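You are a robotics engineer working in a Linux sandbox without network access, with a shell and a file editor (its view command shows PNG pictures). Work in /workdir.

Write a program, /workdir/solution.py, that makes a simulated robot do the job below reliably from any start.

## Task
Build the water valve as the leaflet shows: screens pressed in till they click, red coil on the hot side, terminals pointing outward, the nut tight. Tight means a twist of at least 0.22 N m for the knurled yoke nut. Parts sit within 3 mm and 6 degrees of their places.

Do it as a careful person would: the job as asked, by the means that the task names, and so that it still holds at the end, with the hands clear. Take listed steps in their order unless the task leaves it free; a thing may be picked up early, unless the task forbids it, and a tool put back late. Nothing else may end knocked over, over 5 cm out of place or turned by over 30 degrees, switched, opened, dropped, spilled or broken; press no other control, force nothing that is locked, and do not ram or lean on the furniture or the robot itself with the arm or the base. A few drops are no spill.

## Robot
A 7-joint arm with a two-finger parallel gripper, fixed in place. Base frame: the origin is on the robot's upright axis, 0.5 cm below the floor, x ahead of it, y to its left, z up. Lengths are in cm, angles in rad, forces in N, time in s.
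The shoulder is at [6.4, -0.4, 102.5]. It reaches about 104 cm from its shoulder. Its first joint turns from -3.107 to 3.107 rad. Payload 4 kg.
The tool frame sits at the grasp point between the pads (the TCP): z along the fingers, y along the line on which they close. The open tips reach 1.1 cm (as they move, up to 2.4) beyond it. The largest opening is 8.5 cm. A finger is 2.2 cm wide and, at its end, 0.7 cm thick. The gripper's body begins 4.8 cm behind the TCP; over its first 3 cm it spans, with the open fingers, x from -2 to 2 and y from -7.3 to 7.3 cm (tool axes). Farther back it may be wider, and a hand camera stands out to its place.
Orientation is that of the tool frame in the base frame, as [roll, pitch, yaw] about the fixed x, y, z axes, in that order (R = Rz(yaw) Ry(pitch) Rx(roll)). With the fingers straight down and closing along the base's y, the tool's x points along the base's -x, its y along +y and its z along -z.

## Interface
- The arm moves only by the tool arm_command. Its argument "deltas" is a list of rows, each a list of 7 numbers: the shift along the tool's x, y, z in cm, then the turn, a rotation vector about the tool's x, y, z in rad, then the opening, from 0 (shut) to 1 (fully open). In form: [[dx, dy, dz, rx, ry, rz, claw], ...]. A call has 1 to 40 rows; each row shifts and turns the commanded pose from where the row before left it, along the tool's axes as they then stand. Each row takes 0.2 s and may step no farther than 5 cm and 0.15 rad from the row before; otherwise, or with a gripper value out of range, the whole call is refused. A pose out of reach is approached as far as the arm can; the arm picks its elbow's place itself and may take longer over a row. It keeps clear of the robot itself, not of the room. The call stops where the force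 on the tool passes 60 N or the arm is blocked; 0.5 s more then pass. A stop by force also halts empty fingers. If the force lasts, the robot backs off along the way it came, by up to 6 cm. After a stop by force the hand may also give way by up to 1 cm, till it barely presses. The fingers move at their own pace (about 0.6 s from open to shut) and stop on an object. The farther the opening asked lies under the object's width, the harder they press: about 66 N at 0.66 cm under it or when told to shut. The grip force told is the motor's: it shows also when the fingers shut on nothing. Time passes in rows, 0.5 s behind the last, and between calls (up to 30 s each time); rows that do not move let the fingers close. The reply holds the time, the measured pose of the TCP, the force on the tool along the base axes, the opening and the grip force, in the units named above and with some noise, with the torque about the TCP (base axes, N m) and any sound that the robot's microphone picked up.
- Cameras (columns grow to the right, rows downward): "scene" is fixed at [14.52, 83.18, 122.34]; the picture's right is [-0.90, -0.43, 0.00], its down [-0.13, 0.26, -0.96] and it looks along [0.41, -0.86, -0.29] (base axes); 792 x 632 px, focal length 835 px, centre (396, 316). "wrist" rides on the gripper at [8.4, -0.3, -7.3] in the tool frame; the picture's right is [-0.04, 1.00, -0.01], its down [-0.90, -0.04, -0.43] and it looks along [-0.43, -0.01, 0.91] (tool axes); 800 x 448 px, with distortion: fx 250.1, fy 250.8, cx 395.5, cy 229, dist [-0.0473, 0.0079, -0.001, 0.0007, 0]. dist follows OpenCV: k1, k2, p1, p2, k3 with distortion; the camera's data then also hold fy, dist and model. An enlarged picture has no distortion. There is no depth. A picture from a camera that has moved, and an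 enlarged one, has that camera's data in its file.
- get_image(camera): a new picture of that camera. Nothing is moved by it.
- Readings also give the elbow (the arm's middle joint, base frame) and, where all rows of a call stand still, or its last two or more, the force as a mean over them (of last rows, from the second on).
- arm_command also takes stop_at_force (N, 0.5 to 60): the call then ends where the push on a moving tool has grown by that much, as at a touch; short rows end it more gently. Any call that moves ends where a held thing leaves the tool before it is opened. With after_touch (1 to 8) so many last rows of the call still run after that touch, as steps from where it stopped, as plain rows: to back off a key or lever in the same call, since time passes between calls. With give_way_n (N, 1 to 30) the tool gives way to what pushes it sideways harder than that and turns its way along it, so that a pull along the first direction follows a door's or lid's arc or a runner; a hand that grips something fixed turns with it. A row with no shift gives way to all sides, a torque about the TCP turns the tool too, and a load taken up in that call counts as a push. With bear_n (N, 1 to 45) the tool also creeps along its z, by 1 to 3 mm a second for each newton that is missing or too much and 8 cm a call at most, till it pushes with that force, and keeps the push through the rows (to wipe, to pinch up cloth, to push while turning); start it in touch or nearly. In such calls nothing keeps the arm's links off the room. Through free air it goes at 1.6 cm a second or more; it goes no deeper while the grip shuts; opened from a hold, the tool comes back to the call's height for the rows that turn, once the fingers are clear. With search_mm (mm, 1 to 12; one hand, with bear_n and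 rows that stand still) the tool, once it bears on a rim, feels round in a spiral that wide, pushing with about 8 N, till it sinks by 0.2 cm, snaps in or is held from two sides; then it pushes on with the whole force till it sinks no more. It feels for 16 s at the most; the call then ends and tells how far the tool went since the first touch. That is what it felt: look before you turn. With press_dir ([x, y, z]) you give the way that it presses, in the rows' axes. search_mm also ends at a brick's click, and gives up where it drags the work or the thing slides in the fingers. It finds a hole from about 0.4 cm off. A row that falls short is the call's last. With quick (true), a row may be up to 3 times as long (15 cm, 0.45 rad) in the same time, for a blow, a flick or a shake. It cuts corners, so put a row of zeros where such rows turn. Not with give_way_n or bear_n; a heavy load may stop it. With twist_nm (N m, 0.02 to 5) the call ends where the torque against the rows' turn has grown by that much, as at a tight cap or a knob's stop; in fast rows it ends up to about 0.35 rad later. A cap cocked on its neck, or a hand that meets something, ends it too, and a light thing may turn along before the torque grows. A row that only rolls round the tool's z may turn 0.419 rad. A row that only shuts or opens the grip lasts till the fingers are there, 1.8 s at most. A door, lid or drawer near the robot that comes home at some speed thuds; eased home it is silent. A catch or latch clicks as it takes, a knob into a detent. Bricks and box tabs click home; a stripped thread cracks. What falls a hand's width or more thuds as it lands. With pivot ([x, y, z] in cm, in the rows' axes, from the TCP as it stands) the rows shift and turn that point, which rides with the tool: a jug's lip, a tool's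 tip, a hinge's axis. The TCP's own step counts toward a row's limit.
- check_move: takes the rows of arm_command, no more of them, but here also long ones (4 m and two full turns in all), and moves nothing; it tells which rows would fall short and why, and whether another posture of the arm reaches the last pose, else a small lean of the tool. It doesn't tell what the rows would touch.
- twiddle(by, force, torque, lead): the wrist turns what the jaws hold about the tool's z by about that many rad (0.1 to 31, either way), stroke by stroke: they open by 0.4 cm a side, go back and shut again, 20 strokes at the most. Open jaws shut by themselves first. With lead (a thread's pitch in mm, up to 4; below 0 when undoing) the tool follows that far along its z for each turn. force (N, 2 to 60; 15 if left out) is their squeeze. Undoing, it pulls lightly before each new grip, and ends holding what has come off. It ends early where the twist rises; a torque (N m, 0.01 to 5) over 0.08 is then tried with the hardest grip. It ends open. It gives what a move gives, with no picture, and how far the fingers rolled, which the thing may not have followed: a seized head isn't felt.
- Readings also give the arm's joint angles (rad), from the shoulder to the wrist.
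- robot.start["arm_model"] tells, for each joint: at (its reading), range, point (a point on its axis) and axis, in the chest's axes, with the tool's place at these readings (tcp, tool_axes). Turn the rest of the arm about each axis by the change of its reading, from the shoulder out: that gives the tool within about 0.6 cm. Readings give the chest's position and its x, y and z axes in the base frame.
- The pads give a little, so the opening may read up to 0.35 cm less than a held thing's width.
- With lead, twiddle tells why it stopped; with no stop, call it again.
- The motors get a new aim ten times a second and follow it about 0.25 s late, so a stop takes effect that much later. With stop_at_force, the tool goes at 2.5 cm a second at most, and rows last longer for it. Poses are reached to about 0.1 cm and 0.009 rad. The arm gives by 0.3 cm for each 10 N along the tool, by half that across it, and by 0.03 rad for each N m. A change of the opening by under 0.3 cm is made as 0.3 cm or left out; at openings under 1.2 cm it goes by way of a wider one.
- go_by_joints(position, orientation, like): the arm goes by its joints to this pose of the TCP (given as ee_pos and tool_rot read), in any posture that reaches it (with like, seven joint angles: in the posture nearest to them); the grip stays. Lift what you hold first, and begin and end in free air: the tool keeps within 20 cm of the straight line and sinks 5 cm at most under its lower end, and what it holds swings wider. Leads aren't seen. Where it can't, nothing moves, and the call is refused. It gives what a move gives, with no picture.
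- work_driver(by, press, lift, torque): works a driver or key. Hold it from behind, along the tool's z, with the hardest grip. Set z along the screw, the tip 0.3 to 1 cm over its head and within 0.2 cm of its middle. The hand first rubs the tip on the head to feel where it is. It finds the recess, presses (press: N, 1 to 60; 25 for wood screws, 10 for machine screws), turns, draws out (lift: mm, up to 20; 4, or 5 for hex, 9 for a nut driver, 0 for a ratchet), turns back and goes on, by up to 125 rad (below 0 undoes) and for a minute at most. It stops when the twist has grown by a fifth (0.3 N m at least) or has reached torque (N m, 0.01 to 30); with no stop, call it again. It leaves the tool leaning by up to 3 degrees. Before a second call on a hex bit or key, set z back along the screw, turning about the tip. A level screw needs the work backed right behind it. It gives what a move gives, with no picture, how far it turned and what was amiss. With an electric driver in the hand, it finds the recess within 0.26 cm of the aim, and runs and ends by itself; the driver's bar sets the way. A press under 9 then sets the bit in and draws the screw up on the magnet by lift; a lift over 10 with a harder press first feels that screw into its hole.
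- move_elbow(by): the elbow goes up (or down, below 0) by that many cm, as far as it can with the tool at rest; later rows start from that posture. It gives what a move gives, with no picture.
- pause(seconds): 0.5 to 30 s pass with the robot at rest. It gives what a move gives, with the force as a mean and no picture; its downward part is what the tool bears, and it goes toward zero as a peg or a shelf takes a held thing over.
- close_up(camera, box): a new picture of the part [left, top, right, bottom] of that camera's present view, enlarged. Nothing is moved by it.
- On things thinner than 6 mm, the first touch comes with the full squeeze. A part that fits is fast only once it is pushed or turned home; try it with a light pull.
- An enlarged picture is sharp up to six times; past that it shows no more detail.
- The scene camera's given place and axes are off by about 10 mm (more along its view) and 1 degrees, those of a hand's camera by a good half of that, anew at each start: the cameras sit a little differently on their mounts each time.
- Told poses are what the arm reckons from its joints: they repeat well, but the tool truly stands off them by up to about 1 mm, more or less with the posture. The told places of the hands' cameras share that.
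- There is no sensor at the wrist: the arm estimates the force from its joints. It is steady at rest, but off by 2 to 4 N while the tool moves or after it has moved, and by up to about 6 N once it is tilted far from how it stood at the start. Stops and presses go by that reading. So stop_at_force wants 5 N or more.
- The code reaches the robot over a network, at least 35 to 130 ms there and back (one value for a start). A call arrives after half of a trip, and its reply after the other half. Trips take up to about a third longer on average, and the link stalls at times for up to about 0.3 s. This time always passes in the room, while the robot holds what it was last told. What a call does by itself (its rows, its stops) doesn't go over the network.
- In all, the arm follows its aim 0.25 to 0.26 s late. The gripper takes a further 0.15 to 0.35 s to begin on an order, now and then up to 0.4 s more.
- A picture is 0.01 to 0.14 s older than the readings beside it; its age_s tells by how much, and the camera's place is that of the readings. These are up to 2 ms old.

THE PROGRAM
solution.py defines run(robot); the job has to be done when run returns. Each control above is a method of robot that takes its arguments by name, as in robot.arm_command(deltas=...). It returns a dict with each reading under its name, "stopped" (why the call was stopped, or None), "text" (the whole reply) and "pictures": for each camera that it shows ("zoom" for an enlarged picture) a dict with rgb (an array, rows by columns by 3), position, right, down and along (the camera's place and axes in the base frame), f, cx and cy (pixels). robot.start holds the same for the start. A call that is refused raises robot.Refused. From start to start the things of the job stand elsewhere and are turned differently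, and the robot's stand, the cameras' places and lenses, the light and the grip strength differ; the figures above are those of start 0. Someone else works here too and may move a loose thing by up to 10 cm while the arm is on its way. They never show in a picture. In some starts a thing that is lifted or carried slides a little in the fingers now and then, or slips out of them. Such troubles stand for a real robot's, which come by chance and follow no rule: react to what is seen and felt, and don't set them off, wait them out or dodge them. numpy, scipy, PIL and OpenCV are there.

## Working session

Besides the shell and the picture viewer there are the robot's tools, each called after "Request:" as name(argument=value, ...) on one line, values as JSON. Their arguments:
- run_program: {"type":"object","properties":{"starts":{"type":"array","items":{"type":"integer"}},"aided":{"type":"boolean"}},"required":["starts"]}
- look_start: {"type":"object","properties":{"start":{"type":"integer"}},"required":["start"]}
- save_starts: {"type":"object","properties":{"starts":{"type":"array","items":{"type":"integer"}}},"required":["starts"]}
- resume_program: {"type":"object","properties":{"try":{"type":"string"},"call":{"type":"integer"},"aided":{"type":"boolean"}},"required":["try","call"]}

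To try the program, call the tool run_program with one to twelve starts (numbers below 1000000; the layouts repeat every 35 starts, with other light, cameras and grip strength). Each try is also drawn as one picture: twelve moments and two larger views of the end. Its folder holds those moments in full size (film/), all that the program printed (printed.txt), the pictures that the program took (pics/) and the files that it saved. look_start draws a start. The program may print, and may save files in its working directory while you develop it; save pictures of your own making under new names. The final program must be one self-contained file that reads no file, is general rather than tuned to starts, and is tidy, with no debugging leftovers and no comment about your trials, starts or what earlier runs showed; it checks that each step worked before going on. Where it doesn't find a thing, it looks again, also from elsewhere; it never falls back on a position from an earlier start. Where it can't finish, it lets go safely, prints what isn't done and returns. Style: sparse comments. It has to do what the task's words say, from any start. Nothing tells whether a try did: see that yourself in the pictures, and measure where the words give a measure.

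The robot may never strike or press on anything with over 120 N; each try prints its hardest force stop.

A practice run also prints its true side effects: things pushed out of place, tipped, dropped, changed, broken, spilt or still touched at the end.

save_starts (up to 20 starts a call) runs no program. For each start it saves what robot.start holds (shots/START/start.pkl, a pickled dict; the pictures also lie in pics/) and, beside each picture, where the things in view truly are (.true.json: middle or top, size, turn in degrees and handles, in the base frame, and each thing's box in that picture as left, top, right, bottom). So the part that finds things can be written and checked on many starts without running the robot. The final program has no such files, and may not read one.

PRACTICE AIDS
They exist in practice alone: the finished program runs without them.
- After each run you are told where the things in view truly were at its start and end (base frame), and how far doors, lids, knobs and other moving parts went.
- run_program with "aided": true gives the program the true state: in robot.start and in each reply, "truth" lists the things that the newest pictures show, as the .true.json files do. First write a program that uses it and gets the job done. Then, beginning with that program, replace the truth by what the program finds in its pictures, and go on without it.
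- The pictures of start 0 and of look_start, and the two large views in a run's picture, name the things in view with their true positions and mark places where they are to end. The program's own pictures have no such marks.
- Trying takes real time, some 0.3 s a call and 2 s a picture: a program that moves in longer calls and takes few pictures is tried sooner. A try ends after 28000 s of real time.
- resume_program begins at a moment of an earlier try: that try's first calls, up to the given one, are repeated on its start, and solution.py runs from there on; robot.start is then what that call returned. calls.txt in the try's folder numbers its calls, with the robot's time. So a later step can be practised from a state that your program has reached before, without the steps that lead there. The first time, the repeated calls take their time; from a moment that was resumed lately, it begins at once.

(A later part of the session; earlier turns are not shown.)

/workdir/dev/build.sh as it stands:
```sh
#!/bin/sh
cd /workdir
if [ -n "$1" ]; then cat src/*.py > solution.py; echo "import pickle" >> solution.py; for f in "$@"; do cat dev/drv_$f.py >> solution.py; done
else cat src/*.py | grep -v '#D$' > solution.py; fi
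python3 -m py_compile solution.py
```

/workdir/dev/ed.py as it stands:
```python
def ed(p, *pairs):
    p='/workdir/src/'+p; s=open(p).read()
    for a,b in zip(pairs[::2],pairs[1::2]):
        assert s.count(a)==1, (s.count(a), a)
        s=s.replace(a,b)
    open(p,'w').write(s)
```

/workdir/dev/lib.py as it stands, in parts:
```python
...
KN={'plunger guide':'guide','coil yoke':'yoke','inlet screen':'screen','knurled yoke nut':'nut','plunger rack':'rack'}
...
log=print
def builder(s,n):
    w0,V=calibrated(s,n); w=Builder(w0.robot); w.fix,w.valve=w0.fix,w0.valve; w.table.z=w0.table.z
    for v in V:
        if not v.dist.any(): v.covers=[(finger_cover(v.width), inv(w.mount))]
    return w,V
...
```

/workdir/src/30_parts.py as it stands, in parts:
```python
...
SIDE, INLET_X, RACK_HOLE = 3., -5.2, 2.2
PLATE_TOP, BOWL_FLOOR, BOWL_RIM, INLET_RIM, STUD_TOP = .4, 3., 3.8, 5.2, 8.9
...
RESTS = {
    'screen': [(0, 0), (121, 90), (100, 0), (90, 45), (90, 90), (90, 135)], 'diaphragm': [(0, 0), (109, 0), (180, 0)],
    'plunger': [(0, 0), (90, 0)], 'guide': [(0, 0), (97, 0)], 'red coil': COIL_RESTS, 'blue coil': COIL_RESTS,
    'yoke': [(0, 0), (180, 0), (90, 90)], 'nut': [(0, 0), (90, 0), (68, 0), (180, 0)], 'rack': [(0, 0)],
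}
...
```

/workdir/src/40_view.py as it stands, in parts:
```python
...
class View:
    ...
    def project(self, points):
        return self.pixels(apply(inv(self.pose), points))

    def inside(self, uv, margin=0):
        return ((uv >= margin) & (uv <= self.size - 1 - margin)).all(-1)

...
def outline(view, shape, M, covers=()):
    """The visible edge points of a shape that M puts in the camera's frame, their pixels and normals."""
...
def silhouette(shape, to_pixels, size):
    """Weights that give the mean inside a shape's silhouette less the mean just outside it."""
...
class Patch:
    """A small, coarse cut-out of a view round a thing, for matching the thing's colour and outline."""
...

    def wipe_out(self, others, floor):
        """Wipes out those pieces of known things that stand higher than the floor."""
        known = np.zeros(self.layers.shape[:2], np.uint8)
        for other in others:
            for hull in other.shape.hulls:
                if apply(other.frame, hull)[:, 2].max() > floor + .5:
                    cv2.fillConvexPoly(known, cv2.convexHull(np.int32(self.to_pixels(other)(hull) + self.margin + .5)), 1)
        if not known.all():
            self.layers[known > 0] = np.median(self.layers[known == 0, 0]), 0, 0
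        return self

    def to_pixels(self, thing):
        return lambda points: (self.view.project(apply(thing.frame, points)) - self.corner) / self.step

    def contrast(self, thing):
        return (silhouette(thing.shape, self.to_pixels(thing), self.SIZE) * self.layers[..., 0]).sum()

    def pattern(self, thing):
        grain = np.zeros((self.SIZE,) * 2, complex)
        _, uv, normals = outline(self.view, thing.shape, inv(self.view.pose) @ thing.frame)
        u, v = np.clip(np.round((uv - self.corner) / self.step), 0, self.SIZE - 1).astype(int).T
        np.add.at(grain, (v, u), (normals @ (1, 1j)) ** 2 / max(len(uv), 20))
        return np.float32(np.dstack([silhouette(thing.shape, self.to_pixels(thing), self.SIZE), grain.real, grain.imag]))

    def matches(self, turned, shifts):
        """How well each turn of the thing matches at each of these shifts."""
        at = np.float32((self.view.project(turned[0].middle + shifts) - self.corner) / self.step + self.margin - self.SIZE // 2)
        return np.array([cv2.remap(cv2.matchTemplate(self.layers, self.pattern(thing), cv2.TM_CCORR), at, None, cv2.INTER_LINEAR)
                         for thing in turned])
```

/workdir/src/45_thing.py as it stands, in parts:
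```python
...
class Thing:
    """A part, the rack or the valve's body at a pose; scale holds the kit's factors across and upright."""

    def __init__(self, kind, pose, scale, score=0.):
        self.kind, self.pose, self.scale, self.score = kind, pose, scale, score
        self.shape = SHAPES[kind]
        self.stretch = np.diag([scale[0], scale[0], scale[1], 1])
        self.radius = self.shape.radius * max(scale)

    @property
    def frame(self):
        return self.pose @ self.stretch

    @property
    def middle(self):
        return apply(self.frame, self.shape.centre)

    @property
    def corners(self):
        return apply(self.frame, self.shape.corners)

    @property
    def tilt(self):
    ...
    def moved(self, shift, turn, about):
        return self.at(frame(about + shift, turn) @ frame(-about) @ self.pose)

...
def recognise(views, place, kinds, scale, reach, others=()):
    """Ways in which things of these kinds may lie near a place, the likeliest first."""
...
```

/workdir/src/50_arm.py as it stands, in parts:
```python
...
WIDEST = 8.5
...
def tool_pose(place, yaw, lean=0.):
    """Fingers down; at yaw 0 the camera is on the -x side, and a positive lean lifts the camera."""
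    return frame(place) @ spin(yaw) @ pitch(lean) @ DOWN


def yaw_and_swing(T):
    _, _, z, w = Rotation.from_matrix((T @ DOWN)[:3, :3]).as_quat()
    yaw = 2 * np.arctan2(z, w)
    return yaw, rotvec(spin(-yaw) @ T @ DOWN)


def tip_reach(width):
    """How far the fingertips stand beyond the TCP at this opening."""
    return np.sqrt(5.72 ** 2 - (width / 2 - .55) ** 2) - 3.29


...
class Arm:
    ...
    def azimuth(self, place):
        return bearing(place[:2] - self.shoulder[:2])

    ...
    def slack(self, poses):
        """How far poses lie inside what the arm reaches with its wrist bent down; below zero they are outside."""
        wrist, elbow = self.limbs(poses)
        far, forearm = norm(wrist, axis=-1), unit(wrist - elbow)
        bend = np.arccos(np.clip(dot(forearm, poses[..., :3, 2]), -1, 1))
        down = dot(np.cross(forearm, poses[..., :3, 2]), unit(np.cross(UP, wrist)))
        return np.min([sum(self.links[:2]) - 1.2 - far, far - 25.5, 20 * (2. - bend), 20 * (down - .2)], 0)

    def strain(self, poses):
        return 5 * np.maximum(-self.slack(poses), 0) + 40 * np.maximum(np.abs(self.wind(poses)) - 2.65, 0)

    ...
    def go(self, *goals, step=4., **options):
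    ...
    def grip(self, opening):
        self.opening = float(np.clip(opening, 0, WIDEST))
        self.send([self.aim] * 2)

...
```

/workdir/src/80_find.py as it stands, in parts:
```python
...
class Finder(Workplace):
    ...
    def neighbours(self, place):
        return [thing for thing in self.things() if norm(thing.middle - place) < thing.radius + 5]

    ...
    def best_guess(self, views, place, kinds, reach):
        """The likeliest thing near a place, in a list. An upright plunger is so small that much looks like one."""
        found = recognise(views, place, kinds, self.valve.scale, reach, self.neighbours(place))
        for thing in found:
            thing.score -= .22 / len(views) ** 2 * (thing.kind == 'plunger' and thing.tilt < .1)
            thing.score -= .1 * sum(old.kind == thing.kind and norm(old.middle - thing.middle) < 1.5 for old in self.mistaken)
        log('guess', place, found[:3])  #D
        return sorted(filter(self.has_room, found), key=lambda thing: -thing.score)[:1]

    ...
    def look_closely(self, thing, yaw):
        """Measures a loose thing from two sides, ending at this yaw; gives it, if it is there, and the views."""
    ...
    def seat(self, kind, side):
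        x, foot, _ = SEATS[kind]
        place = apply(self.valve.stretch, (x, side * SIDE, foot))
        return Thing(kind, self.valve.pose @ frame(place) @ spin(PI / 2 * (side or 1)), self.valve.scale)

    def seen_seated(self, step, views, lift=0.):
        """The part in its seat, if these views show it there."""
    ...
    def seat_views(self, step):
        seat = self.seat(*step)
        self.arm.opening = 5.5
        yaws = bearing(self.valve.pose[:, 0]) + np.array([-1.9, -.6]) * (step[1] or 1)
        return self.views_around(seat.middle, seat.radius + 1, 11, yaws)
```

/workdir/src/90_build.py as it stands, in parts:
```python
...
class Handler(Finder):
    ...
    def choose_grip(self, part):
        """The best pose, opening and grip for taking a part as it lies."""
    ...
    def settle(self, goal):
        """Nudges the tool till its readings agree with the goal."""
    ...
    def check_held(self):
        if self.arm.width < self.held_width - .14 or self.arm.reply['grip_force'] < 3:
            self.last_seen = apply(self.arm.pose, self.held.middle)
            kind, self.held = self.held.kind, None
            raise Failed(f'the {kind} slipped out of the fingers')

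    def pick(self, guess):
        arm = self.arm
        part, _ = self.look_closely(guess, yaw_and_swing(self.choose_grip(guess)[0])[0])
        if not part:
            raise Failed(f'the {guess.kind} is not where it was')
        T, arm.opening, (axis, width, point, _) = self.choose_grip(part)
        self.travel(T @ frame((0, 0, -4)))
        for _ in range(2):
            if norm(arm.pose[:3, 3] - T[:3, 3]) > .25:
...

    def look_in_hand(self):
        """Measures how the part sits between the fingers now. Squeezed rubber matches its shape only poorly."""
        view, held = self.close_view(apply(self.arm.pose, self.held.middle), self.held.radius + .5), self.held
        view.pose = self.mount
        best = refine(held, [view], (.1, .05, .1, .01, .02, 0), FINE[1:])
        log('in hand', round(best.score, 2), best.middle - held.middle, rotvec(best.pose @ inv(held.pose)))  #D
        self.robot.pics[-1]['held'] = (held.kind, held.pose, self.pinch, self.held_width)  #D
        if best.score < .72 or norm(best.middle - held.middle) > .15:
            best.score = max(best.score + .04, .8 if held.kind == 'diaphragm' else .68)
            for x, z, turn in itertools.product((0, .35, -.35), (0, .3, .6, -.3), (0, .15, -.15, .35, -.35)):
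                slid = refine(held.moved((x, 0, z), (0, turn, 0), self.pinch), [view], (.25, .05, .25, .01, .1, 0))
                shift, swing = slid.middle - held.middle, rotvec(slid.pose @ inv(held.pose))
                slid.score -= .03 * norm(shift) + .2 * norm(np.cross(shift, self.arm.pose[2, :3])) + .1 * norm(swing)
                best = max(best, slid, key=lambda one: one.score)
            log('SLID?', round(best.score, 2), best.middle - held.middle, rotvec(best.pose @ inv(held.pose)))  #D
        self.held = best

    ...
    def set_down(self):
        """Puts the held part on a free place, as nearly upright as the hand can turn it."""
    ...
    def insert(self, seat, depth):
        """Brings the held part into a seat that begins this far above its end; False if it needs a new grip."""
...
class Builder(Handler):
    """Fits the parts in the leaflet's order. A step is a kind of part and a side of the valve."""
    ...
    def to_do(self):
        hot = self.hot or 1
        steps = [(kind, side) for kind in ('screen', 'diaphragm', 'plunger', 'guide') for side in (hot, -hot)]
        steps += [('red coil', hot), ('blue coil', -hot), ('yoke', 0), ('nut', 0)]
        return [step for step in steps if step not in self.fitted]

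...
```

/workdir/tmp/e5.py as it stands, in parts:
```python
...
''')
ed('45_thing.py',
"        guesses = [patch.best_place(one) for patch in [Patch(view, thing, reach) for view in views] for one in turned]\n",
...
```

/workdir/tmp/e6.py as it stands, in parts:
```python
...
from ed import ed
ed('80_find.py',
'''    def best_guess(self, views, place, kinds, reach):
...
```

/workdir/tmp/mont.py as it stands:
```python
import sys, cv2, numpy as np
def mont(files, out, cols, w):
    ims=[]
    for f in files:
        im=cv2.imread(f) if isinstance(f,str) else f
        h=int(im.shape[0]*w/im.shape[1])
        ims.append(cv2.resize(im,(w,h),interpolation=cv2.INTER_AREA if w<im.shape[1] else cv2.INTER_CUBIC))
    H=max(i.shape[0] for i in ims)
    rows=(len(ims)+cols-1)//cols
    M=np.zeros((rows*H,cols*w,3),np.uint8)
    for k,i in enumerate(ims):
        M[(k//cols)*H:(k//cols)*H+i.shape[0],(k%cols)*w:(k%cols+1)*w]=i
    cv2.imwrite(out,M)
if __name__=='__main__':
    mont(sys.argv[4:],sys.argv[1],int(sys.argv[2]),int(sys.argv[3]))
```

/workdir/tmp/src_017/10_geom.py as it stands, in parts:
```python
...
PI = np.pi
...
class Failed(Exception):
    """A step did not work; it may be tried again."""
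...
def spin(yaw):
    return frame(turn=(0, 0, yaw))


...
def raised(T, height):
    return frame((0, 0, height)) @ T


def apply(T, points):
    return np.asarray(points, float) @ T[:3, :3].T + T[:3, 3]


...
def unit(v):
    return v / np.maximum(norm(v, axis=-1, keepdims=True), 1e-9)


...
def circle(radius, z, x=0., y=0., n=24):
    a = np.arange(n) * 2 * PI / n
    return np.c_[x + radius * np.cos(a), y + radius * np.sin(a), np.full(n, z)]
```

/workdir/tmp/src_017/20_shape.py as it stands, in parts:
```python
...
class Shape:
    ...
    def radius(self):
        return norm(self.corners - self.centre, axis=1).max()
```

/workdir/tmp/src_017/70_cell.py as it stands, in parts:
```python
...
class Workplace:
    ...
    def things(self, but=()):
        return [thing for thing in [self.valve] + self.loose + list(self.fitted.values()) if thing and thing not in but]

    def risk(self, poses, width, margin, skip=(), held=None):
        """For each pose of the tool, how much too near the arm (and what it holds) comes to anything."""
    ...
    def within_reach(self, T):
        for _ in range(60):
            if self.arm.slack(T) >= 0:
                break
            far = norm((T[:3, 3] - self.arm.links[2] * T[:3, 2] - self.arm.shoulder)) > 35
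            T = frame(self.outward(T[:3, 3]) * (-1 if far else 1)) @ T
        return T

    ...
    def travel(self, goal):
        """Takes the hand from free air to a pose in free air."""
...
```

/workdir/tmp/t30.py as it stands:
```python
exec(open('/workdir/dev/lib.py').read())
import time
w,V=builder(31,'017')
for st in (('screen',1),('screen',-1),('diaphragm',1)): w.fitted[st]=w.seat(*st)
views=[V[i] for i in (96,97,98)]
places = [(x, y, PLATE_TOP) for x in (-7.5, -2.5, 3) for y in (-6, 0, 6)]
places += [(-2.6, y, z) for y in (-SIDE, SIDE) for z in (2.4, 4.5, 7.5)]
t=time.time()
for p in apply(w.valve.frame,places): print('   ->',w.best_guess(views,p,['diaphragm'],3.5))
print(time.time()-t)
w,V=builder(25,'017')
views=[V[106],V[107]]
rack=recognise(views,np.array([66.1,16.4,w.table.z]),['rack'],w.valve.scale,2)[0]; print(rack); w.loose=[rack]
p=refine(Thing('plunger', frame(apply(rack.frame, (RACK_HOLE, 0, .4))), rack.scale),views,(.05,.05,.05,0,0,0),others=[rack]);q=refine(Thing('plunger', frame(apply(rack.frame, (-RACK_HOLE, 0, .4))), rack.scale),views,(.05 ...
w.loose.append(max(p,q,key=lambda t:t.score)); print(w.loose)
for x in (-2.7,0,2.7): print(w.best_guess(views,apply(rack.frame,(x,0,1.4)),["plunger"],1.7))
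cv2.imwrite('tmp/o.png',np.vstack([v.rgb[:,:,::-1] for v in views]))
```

```bash
cd /workdir && sed -n 198,222p runs/019_start1058/log.txt | cut -c1-250; echo; sed -n 298,311p runs/019_start1062/log.txt | cut -c1-250;  sed -n 311,520p runs/019_start1062/log.txt | grep -v "^# \|^guess.*\[[a-z0-9]*:\(-\|0\.[0-4]\)" | cut -c1-200
```

```text
# 156 arm_com 2  251.9 [58.83, -5.3, 81.83] F [1.6, 0.7, 0.9] Tz 0.01 w 1.48 0.1 q7 -1.386 el 133
# 157 arm_com 6  253.7 [58.89, -5.43, 85.58] F [1.2, 1.0, 0.2] Tz -0.02 w 1.48 0.1 q7 -1.393 el 134
# 158 PIC 63 close_up screen
seated? ('screen', -1) 0.92 [-0.011  0.056  0.002]
===== ('diaphragm', 1) None
grip diaphragm0:0.94@[92.1 18.4 74.6] cost 3.62 3.22 w 1.2751103226408134 z [ 0.633 -0.268 -0.726] x [ 0.614 -0.398  0.682]
# 159 arm_com 40  263.3 [87.86, 19.61, 82.38] F [1.6, -1.1, 0.5] Tz -0.02 w 5.48 0.0 q7 0.873 el 114
# 160 PIC 64 close_up diaphragm
# 161 arm_com 6  265.5 [87.9, 19.65, 82.41] F [0.0, -0.8, -0.9] Tz 0.05 w 5.48 0.3 q7 0.483 el 114
# 162 PIC 65 close_up diaphragm
close diaphragm0:0.94@[92.1 18.4 74.6] -> [diaphragm0:0.92@[92.  18.4 74.7]] diaphragm0:0.92@[92.  18.4 74.8]
grip diaphragm0:0.92@[92.  18.4 74.7] cost 3.58 3.22 w 1.2751103226408134 z [ 0.633 -0.267 -0.726] x [ 0.614 -0.397  0.682]
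# 163 arm_com 18  270.6 [88.21, 20.09, 79.7] F [0.0, -1.2, 0.1] Tz 0.07 w 2.88 0.1 q7 -1.274 el 115
# 164 arm_com 15 {'stop_at_force': 8} 274.2 [90.78, 18.95, 76.61] F [0.2, -0.4, -0.8] Tz -0.01 w 2.88 0.0 q7 -1.23 el 110
# 165 arm_com 2  275.3 [90.71, 19.07, 76.74] F [0.1, -1.0, -0.7] Tz -0.02 w 2.88 0.0 q7 -1.232 el 110
# 166 arm_com 2  276.3 [90.75, 18.94, 76.74] F [-0.1, -1.0, -0.5] Tz 0.02 w 2.88 0.1 q7 -1.23 el 110
# 167 arm_com 2  277.4 [90.75, 18.95, 76.74] F [0.0, -0.7, -0.4] Tz 0.01 w 2.88 0.1 q7 -1.23 el 110
# 168 arm_com 2  278.6 [90.75, 18.96, 76.77] F [0.0, -1.1, 0.0] Tz 0.05 w 0.92 23.1 q7 -1.23 el 110
grasp diaphragm 0.92 1.28 23.1
# 169 arm_com 6  280.4 [90.75, 18.98, 78.33] F [-0.4, -0.5, 0.7] Tz -0.07 w 0.92 22.8 q7 -1.215 el 111
# 170 arm_com 4  281.8 [90.74, 18.97, 82.41] F [0.1, -1.5, 1.4] Tz 0.17 w 0.64 1.6 q7 -1.173 el 114
MISHAP the diaphragm slipped out of the fingers
===== ('diaphragm', 1) the diaphragm slipped out of the fingers
# 171 arm_com 3  282.4 [90.72, 18.99, 82.36] F [0.1, -1.5, 0.8] Tz 0.16 w 0.6 0.0 q7 -1.173 el 114 stopped in row 1: the held thing left the tool; the commanded pose is now the measured one
# 172 arm_com 2  283.8 [90.75, 18.99, 82.35] F [0.0, -1.6, 0.8] Tz 0.17 w 1.6 0.1 q7 -1.173 el 114

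close plunger0:0.79@[68.7 34.2 69.1] -> [plunger0:0.77@[68.7 34.2 69.1]] plunger1:0.78@[68.7 34.2 69.1]
grip plunger0:0.77@[68.7 34.2 69.1] cost 0.11 0.0 w 0.6478337100724567 z [ 0.  0. -1.] x [0.878 0.479 0.   ]
# 218 arm_com 2  357.8 [68.61, 34.2, 75.67] F [-0.1, 0.5, 0.9] Tz -0.05 w 2.27 0.0 q7 -0.162 el 112
# 219 arm_com 15 {'stop_at_force': 8} 361.4 [68.65, 34.21, 71.63] F [0.1, 1.2, 2.2] Tz 0.03 w 2.27 0.0 q7 -0.166 el 109
# 220 arm_com 2  362.4 [68.65, 34.21, 71.65] F [0.1, 1.1, 2.3] Tz 0.01 w 2.27 0.0 q7 -0.166 el 109
# 221 arm_com 2  363.3 [68.72, 34.2, 71.75] F [-0.1, 1.3, 2.1] Tz -0.07 w 2.27 0.0 q7 -0.162 el 109
# 222 arm_com 2  364.9 [68.69, 34.09, 71.73] F [0.1, 1.5, 1.7] Tz -0.14 w 0.65 53.7 q7 -0.164 el 109
grasp plunger 0.65 0.65 53.7
# 223 arm_com 6  366.7 [68.7, 34.18, 73.37] F [-0.5, 0.4, 0.6] Tz -0.1 w 0.65 53.3 q7 -0.161 el 110
# 224 arm_com 4  368.1 [68.71, 34.16, 77.39] F [0.0, 1.6, 1.9] Tz -0.17 w 0.65 53.6 q7 -0.15 el 112
well held? -0.15 -0.15
# 225 arm_com 21  370.8 [68.04, 24.0, 82.39] F [-0.1, 0.6, 0.8] Tz -0.06 w 0.0 44.0 q7 -1.028 el 121 heard: thud stopped in row 10: the held thing left the tool; the commanded pose is now the measured one
MISHAP stopped in row 10: the held thing left the tool; the commanded pose is now the measured one
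===== ('plunger', -1) stopped in row 10: the held thing left the tool; the commanded pose is now the measured one
===== ('plunger', -1) stopped in row 10: the held thing left the tool; the commanded pose is now the measured one
===== ('plunger', -1) None
guess [68.78  32.8   67.487] [rack0:0.97@[69.2 32.1 68.1], plunger0:0.31@[68.6 34.1 68.7], plunger90:0.23@[70.5 32.6 67.8]]
close rack0:0.97@[69.2 32.1 68.1] -> [rack0:0.92@[69.2 32.1 68.1]] rack3:0.92@[69.2 32.1 68.1]
in rack plunger0:0.14@[69.6 30.  69.1]
in rack plunger0:0.12@[68.7 34.2 69.1]
guess [70.25   8.839 67.842] [plunger90:0.50@[70.7  7.2 67.7], plunger90:0.48@[71.5  8.2 67.7], plunger0:0.26@[70.8  7.9 69. ]]
guess [69.933 14.72  67.842] [plunger90:0.58@[71.  17.1 67.8], plunger90:0.58@[71.  17.1 67.8], plunger0:0.29@[67.6 13.6 69.1]]
guess [69.616 20.601 67.842] [plunger90:0.58@[71.  17.1 67.8], plunger90:0.58@[71.  17.1 67.8], plunger0:0.21@[70.2 18.7 68.9]]
guess [67.58  32.4   67.487] [plunger90:0.75@[71.1 29.7 67.8], plunger0:0.22@[69.6 35.8 68.7], plunger0:0.08@[66.8 34.9 68.7]]
guess [49.58  28.4   67.487] [plunger0:0.54@[49.4 28.1 68.7], plunger90:0.33@[53.4 29.5 67.8], plunger0:0.10@[52.  28.4 68.7]]
guess [51.98  12.4   67.487] [plunger90:0.58@[52.   8.4 67.8], plunger0:0.03@[51.7  8.7 68.7], plunger0:0.03@[50.6  9.2 68.7]]
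guess [50.78   8.8   67.487] [plunger90:0.59@[52.1  8.3 67.8], plunger90:0.53@[52.1  8.2 67.8], plunger0:0.18@[50.3  7.5 68.7]]
SURVEY [red coil0:0.93@[60.  -0.2 68.6], blue coil0:0.93@[53.8 25.7 68.6], yoke0:0.94@[48.1  7.9 68. ], nut0:0.92@[49.5 28.1 68.6], guide0:0.94@[51.9 12.4 69.9], guide0:0.97@[73.1  1.8 69.9], rack0:0.
grip plunger90:0.59@[52.1  8.3 67.8] cost 11.95 4.93 w 0.6478337100724567 z [ 0.03  -0.434 -0.9  ] x [-0.062  0.898 -0.435]
close plunger90:0.59@[52.1  8.3 67.8] -> [plunger90:0.44@[52.   8.3 67.7], plunger90:0.57@[52.   8.2 67.8], plunger91:0.47@[52.   8.3 67.7]] plunger94:0.54@[52.   8.2 67.8]
grip plunger90:0.57@[52.   8.2 67.8] cost 10.12 5.37 w 0.6478337100724567 z [ 0.019 -0.435 -0.9  ] x [-0.039  0.9   -0.435]
MISHAP the fingers met something beside the plunger
===== ('plunger', -1) the fingers met something beside the plunger
===== ('plunger', -1) None
guess [69.18  30.8   67.487] [rack0:1.00@[69.3 32.1 68.1], plunger0:0.34@[69.6 30.  68.7], plunger90:0.43@[71.2 29.7 67.8]]
close rack0:1.00@[69.3 32.1 68.1] -> [rack0:0.92@[69.2 32.1 68.1]] rack5:0.92@[69.2 32.1 68.1]
in rack plunger0:0.13@[69.6 29.9 69.1]
in rack plunger0:0.16@[68.7 34.2 69.1]
guess [68.665 34.668 68.729] [plunger90:0.53@[68.8 35.7 68.6], plunger90:0.39@[69.9 35.  68.9], plunger0:0.28@[70.2 34.6 69.8]]
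guess [64.542 14.429 67.842] [plunger90:0.74@[65.1 14.9 67.8], plunger90:0.51@[63.2 11.4 68.4], plunger0:0.22@[63.7 13.  69. ]]
guess [70.25   8.839 67.842] [plunger90:0.50@[71.5  8.2 67.7], plunger90:0.50@[70.7  7.2 67.7], plunger0:0.28@[70.9  7.9 68.9]]
guess [69.933 14.72  67.842] [plunger90:0.65@[71.1 17.1 67.5], plunger90:0.58@[71.  17.1 67.8], plunger0:0.26@[67.6 13.6 69.1]]
guess [69.616 20.601 67.842] [plunger90:0.58@[71.  17.  67.8], plunger90:0.58@[71.  17.  67.8], plunger0:0.22@[70.2 18.6 68.9]]
SURVEY [red coil0:0.93@[60.  -0.2 68.6], blue coil0:0.93@[53.8 25.7 68.6], yoke0:0.94@[48.1  7.9 68. ], nut0:0.92@[49.5 28.1 68.6], guide0:0.94@[51.9 12.4 69.9], guide0:0.97@[73.1  1.8 69.9], rack0:0.
grip plunger90:0.65@[71.1 17.1 67.5] cost 12.31 8.29 w 0.6478337100724567 z [-0.119 -0.008 -0.993] x [-0.064  0.998  0.   ]
close plunger90:0.65@[71.1 17.1 67.5] -> [plunger90:0.38@[71.2 17.1 67.6], plunger0:0.26@[71.2 18.4 68.6]] plunger90:0.36@[71.2 17.1 67.6]
MISHAP the plunger is not where it was
===== ('plunger', -1) the plunger is not where it was
seated? ('plunger', -1) 0.26 [-0.022  0.01   0.004]
askew? plunger24:0.50@[67.  11.4 72. ] [-0.124 -0.176 -0.078]
```

```bash
cd /workdir && sed -n 311,420p runs/019_start1062/log.txt | grep -B4 -A1 "^guess \[59\.\|^guess \[69.616" | cut -c1-140 | head -20; cat > tmp/t33.py <<'E'
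exec(open('/workdir/dev/lib.py').read())
import re
w,V=builder(1062,'019')
P=[]
for line in open('runs/019_start1062/log.txt'):
    m=re.match(r'# \d+ PIC (\d+)',line)
    if m: P.append(int(m[1]))
    if line.startswith('guess [69.616'): break
views=[V[i] for i in P[-3:]]; print(P[-3:])
ims=[]
for v in views:
    im=v.rgb[:,:,::-1].copy()
    u=v.project(np.array([68.8,19.9,68.2])); cv2.circle(im,tuple(int(a) for a in u),45,(0,255,255),1); ims.append(im)
cv2.imwrite('tmp/o.png',np.vstack(ims))
E
python3 tmp/t33.py
```

```text
# 269 arm_com 17  438.4 [64.79, 14.39, 89.23] F [-0.4, -0.9, 1.1] Tz -0.13 w 8.53 0.0 q7 -0.278 el 129
# 270 PIC 97 close_up plunger
# 271 arm_com 17  442.5 [64.82, 14.4, 89.25] F [0.1, -0.1, 1.2] Tz -0.1 w 8.53 0.0 q7 -2.171 el 131
# 272 PIC 98 close_up plunger
guess [59.959  8.284 67.842] [plunger90:0.49@[59.4 11.3 67.9], plunger90:0.49@[59.4 11.2 67.9], plunger0:0.37@[59.5 11.3 68.7]]
guess [59.642 14.165 67.842] [plunger90:0.49@[59.4 11.3 67.9], plunger90:0.49@[59.4 11.2 67.9], plunger0:0.38@[60.4 12.5 69. ]]
guess [59.324 20.046 67.842] [plunger89:0.49@[59.  21.6 67.7], plunger90:0.48@[58.1 20.7 67.7], plunger0:0.37@[59.  17.1 69. ]]
guess [64.86   8.548 67.842] [plunger90:0.37@[66.3  7.  67.7], plunger90:0.36@[62.3 11.4 68.2], plunger0:0.25@[65.3  9.5 69.3]]
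guess [64.542 14.429 67.842] [plunger90:0.48@[63.2 11.4 68.6], plunger90:0.43@[65.  14.9 68.1], plunger0:0.21@[63.7 13.  69. ]]
guess [64.225 20.31  67.842] [plunger90:0.41@[65.5 22.  67.8], plunger0:0.21@[64.1 18.8 69.2], plunger0:0.09@[61.3 18.2 69.1]]
guess [70.25   8.839 67.842] [plunger90:0.50@[70.7  7.2 67.7], plunger90:0.48@[71.5  8.2 67.7], plunger0:0.26@[70.8  7.9 69. ]]
guess [69.933 14.72  67.842] [plunger90:0.58@[71.  17.1 67.8], plunger90:0.58@[71.  17.1 67.8], plunger0:0.29@[67.6 13.6 69.1]]
guess [69.616 20.601 67.842] [plunger90:0.58@[71.  17.1 67.8], plunger90:0.58@[71.  17.1 67.8], plunger0:0.21@[70.2 18.7 68.9]]
guess [64.603 11.484 69.619] [plunger90:0.42@[64.6 13.1 69.2], plunger90:0.30@[61.5 10.5 70.1], plunger0:0.27@[62.5 11.4 70.8]]
--
guess [73.18   2.    67.487] [plunger0:0.16@[74.1  3.4 68.7], plunger90:0.26@[70.3  5.4 67.8]]
guess [50.78   8.8   67.487] [plunger90:0.59@[52.1  8.3 67.8], plunger90:0.53@[52.1  8.2 67.8], plunger0:0.18@[50.3  7.5 68.7]]
# 280 arm_com 5  472.4 [51.65, 0.14, 103.02] F [-0.2, -1.1, 0.5] Tz -0.08 w 8.53 0.1 q7 -0.091 el 144
# 281 PIC 103 close_up plunger
guess [59.98   0.    67.487] [plunger0:0.30@[60.7  2.  68.7], plunger90:0.46@[59.  -0.1 67.8], plunger0:0.20@[59.8  1.7 68.7]]
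[96, 97, 98]
```

View /workdir/tmp/o.png

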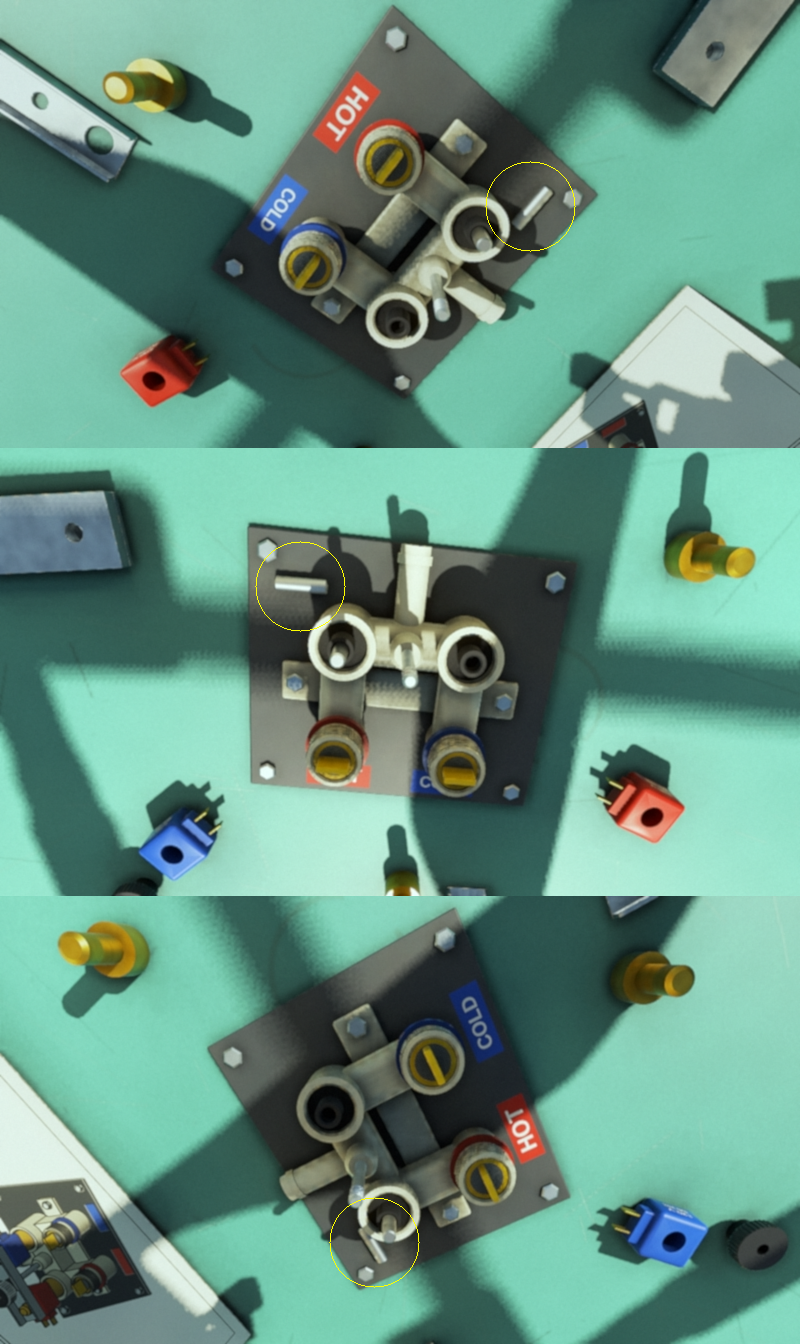

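```bash
cd /workdir && python3 - <<'E'
s=open('src/40_view.py').read()
a=s.index('    def wipe_out'); b=s.index('    def to_pixels')
s=s[:a]+'''    def wipe_out(self, others, floor):
        """Wipes out the known things that stand above the floor and, if the floor is a known thing, all beside it."""
        above, level = np.zeros((2, *self.layers.shape[:2]), np.uint8)
        for other in others:
            for hull in other.shape.hulls:
                height = apply(other.frame, hull)[:, 2].max() - floor
                corners = cv2.convexHull(np.int32(self.to_pixels(other)(hull) + self.margin + .5))
                if height > -.2:
                    cv2.fillConvexPoly(above if height > .2 else level, corners, 1)
        known = cv2.dilate(above | level.max() - level, np.ones((5, 5), np.uint8)) > 0
        if not known.all():
            self.layers[known] = np.median(self.layers[~known, 0]), 0, 0
        return self

'''+s[b:]
open('src/40_view.py','w').write(s)
E
cat >> tmp/t33.py <<'E'
for st in (('screen',1),('screen',-1),('diaphragm',1),('diaphragm',-1),('plunger',1)): w.fitted[st]=w.seat(*st)
places = [(x, y, PLATE_TOP) for x in (-7.5, -2.5, 3) for y in (-6, 0, 6)]
places += [(-2.6, y, z) for y in (-SIDE, SIDE) for z in (2.4, 4.5, 7.5)]
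for p in apply(w.valve.frame,places): w.best_guess(views,p,['plunger'],3.5)
E
python3 tmp/t33.py | cut -c1-130;  python3 tmp/t30.py | grep -v "^   ->" | cut -c1-110 | grep ":0.[5-9]"; grep -h "^close plunger90" runs/01[4-9]*/log.txt | cut -c1-120
```

```text
[96, 97, 98]
guess [59.959  8.284 67.842] [plunger90:0.49@[59.4 11.3 67.9], plunger90:0.49@[59.4 11.2 67.9], plunger0:0.37@[59.5 11.3 68.7]]
guess [59.642 14.165 67.842] [plunger90:0.49@[59.4 11.3 67.9], plunger90:0.49@[59.4 11.2 67.9], plunger0:0.33@[59.5 11.3 68.8]]
guess [59.324 20.046 67.842] [plunger89:0.49@[59.  21.6 67.7], plunger0:0.37@[59.  17.1 69. ], plunger0:0.37@[59.  17.1 69. ]]
guess [64.86   8.548 67.842] [plunger90:0.37@[64.6  8.6 68. ], plunger90:0.36@[62.3 11.4 68.2], plunger0:0.17@[67.9  9.9 69.1]]
guess [64.542 14.429 67.842] [plunger90:0.48@[63.2 11.4 68.6], plunger90:0.32@[61.2 12.6 68.3], plunger0:0.27@[61.2 12.7 68.7]]
guess [64.225 20.31  67.842] [plunger0:0.57@[67.3 18.7 69.2], plunger90:0.48@[60.9 18.1 68.2], plunger0:0.09@[61.3 18.2 69.1]]
guess [70.25   8.839 67.842] [plunger90:0.48@[71.5  8.2 67.7], plunger0:0.21@[68.4 10.1 69.3], plunger90:0.21@[70.6  8.7 68. ]]
guess [69.933 14.72  67.842] [plunger90:0.59@[71.  17.1 67.8], plunger90:0.58@[71.  17.1 67.8], plunger0:0.29@[67.6 13.6 69.1]]
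guess [69.616 20.601 67.842] [plunger89:0.66@[68.9 19.9 68.2], plunger90:0.58@[71.  17.1 67.8], plunger0:0.14@[70.6 19.1 69. ]]
guess [64.603 11.484 69.619] [plunger90:0.30@[61.5 10.5 70.1], plunger0:0.26@[67.5 14.6 71. ], plunger0:0.26@[62.5 11.4 70.8]]
guess [64.603 11.484 71.484] [plunger0:0.23@[62.6 11.  72.3], plunger90:0.23@[61.9 10.4 72. ], plunger90:0.19@[67.7 11.6 72.1]]
guess [64.603 11.484 74.149] [plunger89:0.29@[64.3 12.7 74.5], plunger91:0.22@[62.3 12.2 74.5], plunger0:0.18@[62.5 10.6 75.2]]
guess [64.286 17.364 69.619] [plunger0:0.38@[67.1 14.7 70.7], plunger90:0.17@[66.8 15.1 70. ], plunger0:0.03@[61.3 17.6 70.7]]
guess [64.286 17.364 71.484] [plunger0:0.66@[66.8 17.5 72.1], plunger0:0.27@[61.3 16.8 72.5], plunger90:0.25@[61.6 15.8 72. ]]
guess [64.286 17.364 74.149] [plunger0:0.31@[65.7 17.9 75.3], plunger91:0.28@[67.8 17.5 74.3], plunger0:0.14@[62.7 14.1 75.7]]
guess [67.566  6.141 84.566] [diaphragm180:0.75@[66.8  6.  85.5], diaphragm109:0.42@[67.7  6.6 85.7], diaphrag
guess [60.25  -3.124 86.759] [diaphragm180:0.61@[58.5 -2.7 87.7], diaphragm0:0.41@[58.7 -3.2 87.8], diaphragm1
guess [60.995  3.517 86.759] [diaphragm180:0.86@[63.8  3.2 87.5], diaphragm0:0.61@[64.1  3.  87.6], diaphragm1
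guess [60.995  3.517 89.061] [diaphragm0:0.72@[63.9  3.2 88.9], diaphragm0:0.71@[63.9  3.2 88.9], diaphragm110
rack0:0.90@[66.1 16.4 78.8]
[rack0:0.90@[66.1 16.4 78.8], plunger0:0.77@[67.7 18.3 80. ]]
guess [64.147 14.11  79.572] [plunger0:0.67@[64.5 13.3 81. ], plunger91:0.40@[63.2 13.6 79.6], plunger0:0.30@[
[plunger0:0.67@[64.5 13.3 81. ]]
close plunger90:0.75@[66.4 18.8 75.1] -> [plunger90:0.70@[66.4 18.9 75.2], plunger90:0.78@[66.4 18.9 75.2], plunger0:0.3
close plunger90:0.74@[66.4 19.  75.1] -> [plunger90:0.70@[66.6 19.  75.1], plunger90:0.70@[66.6 19.  75.1], plunger0:0.3
close plunger90:0.76@[66.4 19.4 75.1] -> [plunger90:0.65@[66.5 19.4 75.1], plunger91:0.65@[66.5 19.4 75.1], plunger0:0.3
close plunger90:0.66@[51.8 18.3 66.4] -> [plunger90:0.75@[51.8 18.3 66.3], plunger89:0.73@[51.8 18.3 66.3], plunger0:0.3
close plunger90:0.65@[63.8 -7.6 82.6] -> [plunger90:0.41@[63.9 -7.5 82.6], plunger0:0.49@[64.9 -7.2 83.6]] plunger2:0.54
close plunger90:0.71@[ 54.1 -38.8  82.7] -> [plunger90:0.56@[ 54.1 -38.9  82.6], plunger91:0.54@[ 54.1 -38.9  82.6], plu
close plunger90:0.68@[ 50.  -32.   82.7] -> [plunger90:0.59@[ 50.1 -32.   82.6], plunger88:0.61@[ 50.1 -32.   82.6], plu
close plunger90:0.67@[ 54.  -38.8  82.7] -> [plunger90:0.50@[ 54.  -38.8  82.7], plunger89:0.50@[ 54.1 -38.8  82.7], plu
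close plunger90:0.59@[70.2  6.8 82.7] -> [plunger90:0.63@[70.1  6.8 82.7], plunger89:0.62@[70.1  6.8 82.8], plunger0:0.3
close plunger90:0.60@[ 52.2 -11.1  78.5] -> [plunger90:0.46@[ 52.2 -11.2  78.5], plunger90:0.50@[ 52.  -11.1  78.5], plu
close plunger90:0.52@[39.3 19.4 78.5] -> [plunger90:0.18@[39.2 19.2 78.5]] plunger101:0.24@[38.9 19.3 78.4]
close plunger90:0.50@[ 52.2 -11.2  78.5] -> [plunger90:0.52@[ 52.1 -11.1  78.6], plunger90:0.49@[ 52.1 -11.1  78.6], plu
close plunger90:0.54@[ 67.6 -10.2  78.3] -> [plunger90:0.34@[ 67.6 -10.1  78.3]] plunger90:0.35@[ 67.6 -10.1  78.3]
close plunger90:0.58@[ 47.6 -19.   78.5] -> [plunger90:0.59@[ 47.6 -19.   78.2], plunger90:0.61@[ 47.5 -19.   78.1]] plu
close plunger90:0.53@[67.7  6.9 78.3] -> [plunger90:0.31@[67.6  6.8 78.4], plunger0:0.27@[66.7  6.9 79.6]] plunger103:0.
close plunger90:0.71@[48.7 12.5 81.9] -> [plunger90:0.71@[48.7 12.5 82. ], plunger89:0.64@[48.7 12.5 82. ], plunger0:0.3
close plunger90:0.59@[52.1  8.3 67.8] -> [plunger90:0.44@[52.   8.3 67.7], plunger90:0.57@[52.   8.2 67.8], plunger91:0.
close plunger90:0.65@[71.1 17.1 67.5] -> [plunger90:0.38@[71.2 17.1 67.6], plunger0:0.26@[71.2 18.4 68.6]] plunger90:0.3
close plunger90:0.60@[44.2  7.5 67.8] -> [plunger90:0.59@[44.2  7.5 67.6], plunger89:0.60@[44.2  7.4 67.7], plunger91:0.
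close plunger90:0.63@[52.1  8.  67.8] -> [plunger90:0.53@[52.1  8.  67.8], plunger90:0.51@[52.1  8.  67.8], plunger0:0.2
close plunger90:0.62@[44.2  7.2 67.8] -> [plunger90:0.45@[44.3  7.2 67.7], plunger91:0.46@[44.3  7.2 67.7], plunger91:0.
close plunger90:0.60@[52.1  7.7 67.8] -> [plunger90:0.02@[52.2  7.4 67.8], plunger0:0.10@[51.5  6.9 68.8], plunger0:0.10
close plunger90:0.79@[55.7 -9.4 67.8] -> [plunger90:0.71@[55.7 -9.5 67.8], plunger90:0.70@[55.7 -9.5 67.8], plunger91:0.
```

```bash
cd /workdir && python3 - <<'E'
import sys; sys.path.insert(0,'dev')
from ed import ed
s=open('src/40_view.py').read()
a=s.index('    def wipe_out')
s=s[:a]+'''    def to_pixels(self, thing):
        return lambda points: (self.view.project(apply(thing.frame, points)) - self.corner) / self.step

    def known(self, others, floor):
        """Mask of the known things that stand above the floor and, if the floor is one of them, of all beside it."""
        above, level = np.zeros((2, *self.layers.shape[:2]), np.uint8)
        for other in others:
            for hull in other.shape.hulls:
                height = apply(other.frame, hull)[:, 2].max() - floor
                corners = cv2.convexHull(np.int32(self.to_pixels(other)(hull) + self.margin + .5))
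                if height > -.2:
                    cv2.fillConvexPoly(above if height > .2 else level, corners, 1)
        return cv2.dilate(above | (level.max() - level), np.ones((5, 5), np.uint8)) > 0

    def wipe_out(self, others, floor):
        known = self.known(others, floor)
        if not known.all():
            self.layers[known] = np.median(self.layers[~known, 0]), 0, 0
        return self

    def pattern(self, thing):
        grain = np.zeros((self.SIZE,) * 2, complex)
        _, uv, normals = outline(self.view, thing.shape, inv(self.view.pose) @ thing.frame)
        u, v = np.clip(np.round((uv - self.corner) / self.step), 0, self.SIZE - 1).astype(int).T
        np.add.at(grain, (v, u), (normals @ (1, 1j)) ** 2 / max(len(uv), 20))
        return np.float32(np.dstack([silhouette(thing.shape, self.to_pixels(thing), self.SIZE), grain.real, grain.imag]))

    def contrast(self, thing):
        return (self.pattern(thing) * self.layers)[..., 0].sum()

    def borrowed(self, thing, others):
        """The share of a thing's outline that lies on known things."""
        return norm(self.pattern(thing)[self.known(others, thing.bottom), 1:], axis=1).sum()

    def matches(self, turned, shifts):
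        """How well each turn of the thing matches at each of these shifts."""
        at = np.float32((self.view.project(turned[0].middle + shifts) - self.corner) / self.step + self.margin - self.SIZE // 2)
        return np.array([cv2.remap(cv2.matchTemplate(self.layers, self.pattern(thing), cv2.TM_CCORR), at, None, cv2.INTER_LINEAR)
                         for thing in turned])
'''
open('src/40_view.py','w').write(s)
ed('45_thing.py','''    @property
    def tilt(self):''','''    @property
    def bottom(self):
        return self.corners[:, 2].min()

    @property
    def tilt(self):''')
import re,glob
for f in glob.glob('src/*.py'):
    s=open(f).read(); t=re.sub(r'\b(thing|part)\.corners\[:, 2\]\.min\(\)',r'\1.bottom',s)
    if t!=s: open(f,'w').write(t); print(f)
ed('80_find.py',
'''        """The likeliest thing near a place, in a list. An upright plunger is so small that much looks like one."""
        found = recognise(views, place, kinds, self.valve.scale, reach, self.neighbours(place))
        for thing in found:
            thing.score -= .22 / len(views) ** 2 * (thing.kind == 'plunger' and thing.tilt < .1)
''','''        """The likeliest thing near a place, in a list. A plunger is so small and plain that much looks like one."""
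        others = self.neighbours(place)
        found = recognise(views, place, kinds, self.valve.scale, reach, others)
        for thing in found:
            if thing.kind == 'plunger':
                thing.score -= .5 * min(Patch(view, thing).borrowed(thing, others) for view in views)
                thing.score -= .22 / len(views) ** 2 * (thing.tilt < .1)
''')
E
python3 tmp/t33.py | cut -c1-130 | grep ":0.[4-9]";  python3 tmp/t30.py | tail -6 | cut -c1-110
cat > tmp/t34.py <<'E'
# replay single-view plunger guesses: run, only lines with plunger90 >= .55
exec(open('/workdir/dev/lib.py').read())
import re
log=lambda *a:0
for run in sys.argv[1:]:
    n,s=run.split('_start'); n=n[-3:]; w,V=builder(int(s),n); P=[]; seen=set()
    for line in open(run+'/log.txt'):
        m=re.match(r'# \d+ PIC (\d+) close_up plunger',line)
        if m: P.append(int(m[1]))
        m=re.match(r'guess \[(.*?)\] \[plunger90:([.\d]+)@\[(.*?)\]',line)
        if m and P and float(m[2])>.56:
            p=np.array(m[1].split(),float); key=tuple(np.round(np.array(m[3].split(),float)))
            if abs(p[2]-w.table.z)>.05 or key in seen: continue
            seen.add(key)
            c=[V[i] for i in P[-9:] if V[i].pose[2,3]>w.table.z+33 and V[i].inside(V[i].project(p+circle(6.5,0,n=8))).all()] or [V[P[-1]]]
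            v=c[-1]; w.loose=[]; tp=None
            for t in v.truth or []:
                k=KN.get(t['name'],t['name'])
                if k in RESTS and norm(np.array(t['centre'])-p)<9:
                    if k=='plunger': tp=t['centre']
                    elif t['foot_top_z'][0]<w.table.z+.6: w.loose+=recognise([v],np.r_[t['centre'][:2],w.table.z],[k],w.valve.scale,2)[:1]
            print(run[-13:],m[2],'->',w.best_guess([v],p,['plunger'],4),'TRUE' if tp and norm(np.array(tp)-p)<3 else '',flush=True)
E
python3 tmp/t34.py runs/019_start1062 runs/017_start17 runs/017_start25 $(grep -l "^close plunger90:0.\(66\|71\|75\)" runs/01[456]*/log.txt runs/018*/log.txt runs/017_start38/log.txt| xargs -n1 dirname)
```

```text
src/45_thing.py
src/80_find.py
src/90_build.py
guess [69.616 20.601 67.842] [plunger89:0.66@[68.9 19.9 68.2], plunger90:0.14@[71.  17.1 67.8], plunger0:0.14@[70.6 19.1 69. ]]
guess [64.147 14.11  79.572] [plunger0:0.53@[64.5 13.3 81. ], plunger91:-0.04@[63.2 13.6 79.6], plunger0:0.30@
[plunger0:0.53@[64.5 13.3 81. ]]
guess [66.098 16.399 79.572] [plunger90:-0.16@[66.4 14.6 79.6], plunger0:-0.20@[65.1 16.  80.7], plunger90:0.1
[plunger90:0.16@[68.1 15.9 80.6]]
guess [68.048 18.688 79.572] [plunger91:-0.08@[68.5 19.7 79.6], plunger91:-0.08@[68.5 19.7 79.6], plunger0:0.1
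[plunger0:0.13@[67.  17.6 81.1]]
019_start1062 0.75 -> [plunger0:-0.13@[68.5 28.4 68.7]] 
019_start1062 0.58 -> [plunger90:0.21@[52.1  8.3 67.8]] 
019_start1062 0.58 -> [plunger90:0.31@[53.4 29.5 67.8]] 
019_start1062 0.60 -> [plunger90:0.25@[49.2  8.1 67.8]] 
019_start1062 0.71 -> [plunger0:-0.24@[66.8 35.  68.7]] 
019_start1062 0.62 -> [plunger90:0.18@[44.2  7.2 67.8]] 
019_start1062 0.72 -> [plunger0:-0.27@[66.8 35.  68.7]] 
019_start1062 0.79 -> [plunger90:0.25@[54.  -8.4 67.8]] 
s/017_start17 0.66 -> [] 
s/017_start17 0.71 -> [plunger90:0.26@[ 54.1 -38.8  82.7]] 
s/017_start17 0.60 -> [plunger90:0.19@[78.7  8.1 82.7]] 
s/017_start25 0.57 -> [plunger90:0.26@[ 53.4 -15.6  78.5]] 
s/017_start25 0.60 -> [plunger90:0.13@[ 52.2 -11.1  78.5]] 
s/017_start25 0.58 -> [plunger0:-0.16@[68.9 16.  79.6]] 
s/017_start25 0.73 -> [plunger0:0.29@[66.6 12.9 79.6]] 
s/017_start25 0.65 -> [plunger90:0.14@[48.1 16.7 78.5]] 
s/017_start25 0.59 -> [plunger0:0.00@[74.8 -6.7 79.6]] 
s/017_start25 0.73 -> [plunger90:0.21@[68.  12.8 78.5]] 
s/016_start11 0.75 -> [plunger90:0.75@[66.4 18.8 75.1]] TRUE
s/016_start18 0.66 -> [plunger90:0.66@[51.8 18.3 66.4]] TRUE
s/017_start38 0.71 -> [plunger90:0.71@[48.7 12.5 81.9]] TRUE
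```

```bash
cd /workdir && python3 - <<'E'
import sys; sys.path.insert(0,'dev')
from ed import ed
ed('80_find.py',"thing.score -= .5 * min(Patch","thing.score -= .4 * min(Patch")
s=open('src/90_build.py').read()
a=s.index('    def pick(self, guess):'); b=s.index('    def look_in_hand')
s=s[:a]+'''    def reach_for(self, part, T, width):
        """Brings the open fingers round a part; at a low one they feel for the floor."""
        arm = self.arm
        self.travel(T @ frame((0, 0, -4)))
        for _ in range(2):
            if norm(arm.pose[:3, 3] - T[:3, 3]) > .25:
                touched = arm.go(T, step=.3, stop_at_force=8)
        if norm(arm.pose[:3, 3] - T[:3, 3]) > .3:
            self.blocked.append(T)
            self.mistaken += [part] * int(part.score < self.FAIR)
            raise Failed(f'the fingers met something beside the {part.kind}')
        if not touched:
            self.settle(T)
        if apply(T, (0, 0, tip_reach(width)))[2] < part.bottom + .75 and part.tilt > 1:
            arm.go(raised(arm.aim, -.4), step=.08, stop_at_force=6)
            arm.go(raised(arm.aim, .04))
        self.loose.remove(part)

    def lift(self, held):
        arm = self.arm
        self.held, self.held_width = held, arm.width
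        if not arm.go(self.within_reach(raised(arm.aim, 1.6)), step=.4):
            arm.go(self.within_reach(raised(arm.aim, 4)), step=1.5)
        self.check_held()

    def bring_near(self, part):
        """Takes a part that lies too far out for a proper grip any old how, and puts it on a free place."""
        arm = self.arm
        yaw = arm.azimuth(part.middle) - PI
        width = 2 * np.abs((part.corners - part.middle) @ spin(yaw)[:3, 1]).max()
        options = list(itertools.product(np.arange(0, 1.1, .05), (0, .4, .75), (0, .2, .4, .6)))
        poses = np.array([tool_pose(part.middle, yaw, lean) @ frame((aside, 0, .8 - back - tip_reach(0)))
                          for lean, aside, back in options])
        costs = np.sum(options, 1) + arm.strain(poses) + 20 * self.risk(poses, width, .12, skip=[part])
        arm.opening = min(width + 1.5, WIDEST)
        log('BRING NEAR', part, options[costs.argmin()], costs.min())  #D
        self.reach_for(part, poses[costs.argmin()], arm.opening)
        arm.grip(0)
        if arm.width < .12:
            raise Failed(f'the {part.kind} is out of reach')
        self.lift(part.at(inv(arm.pose) @ part.pose))
        self.set_down()

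    def pick(self, guess):
        arm = self.arm
        part, _ = self.look_closely(guess, yaw_and_swing(self.choose_grip(guess)[0])[0])
        if not part:
            raise Failed(f'the {guess.kind} is not where it was')
        T, arm.opening, (axis, width, point, _) = self.choose_grip(part)
        if self.radius(part.middle) > 70 and (arm.slack(T) < -1 or self.risk([T], arm.opening, 0, skip=[part])[0] > .2):
            self.bring_near(part)
            return self.pick(self.loose[-1])
        self.reach_for(part, T, width)
        arm.grip(width - (.6 if part.kind == 'diaphragm' else 1.1))
        log('grasp', part.kind, arm.width, round(width, 2), arm.reply['grip_force'])  #D
        widest = max(grip[1] for grip in part.grips) if part.tilt > 1 and axis is None else width
        if arm.reply['grip_force'] < 4 or not max(width - .55, .12) < arm.width < widest + .3:
            raise Failed(f'the fingers did not close on the {part.kind}')
        part = part.at(inv(arm.pose) @ part.pose)
        axes, point = part.pose[:3, :3].T, apply(part.pose, point)
        across = unit(np.cross(axes[2], np.cross((0, 1, 0), axes[2]))) if axis is None else axes[axis]
        self.pinch = point * (1, 0, 1)
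        self.lift(part.moved((0, -point[1], 0), np.cross(across, (0, np.sign(across[1]), 0)), point))

'''+s[b:]
open('src/90_build.py','w').write(s)
E
cat > dev/drv_pre.py <<'E'
_stock = Builder.get_bearings
def _pre(self, attempt):
    wide = _stock(self, attempt)
    for step in self.to_do():
        part = self.seen_seated(step, self.seat_views(step))
        if not part and step[0] == 'diaphragm': part = self.seen_seated(('plunger', step[1]), self.seat_views(step)) and self.seat(*step)
        if not part: break
        self.fitted[step] = part
        if step[0] == 'screen': self.arm.sounds += ' snap'
    return wide
Builder.get_bearings = _pre
E
dev/build.sh log pre main; grep -n "heard: thud" runs/019_start1062/log.txt | head -2 | cut -c1-60
```

```text
309:# 225 arm_com 21  370.8 [68.04, 24.0, 82.39] F [-0.1, 0.
```

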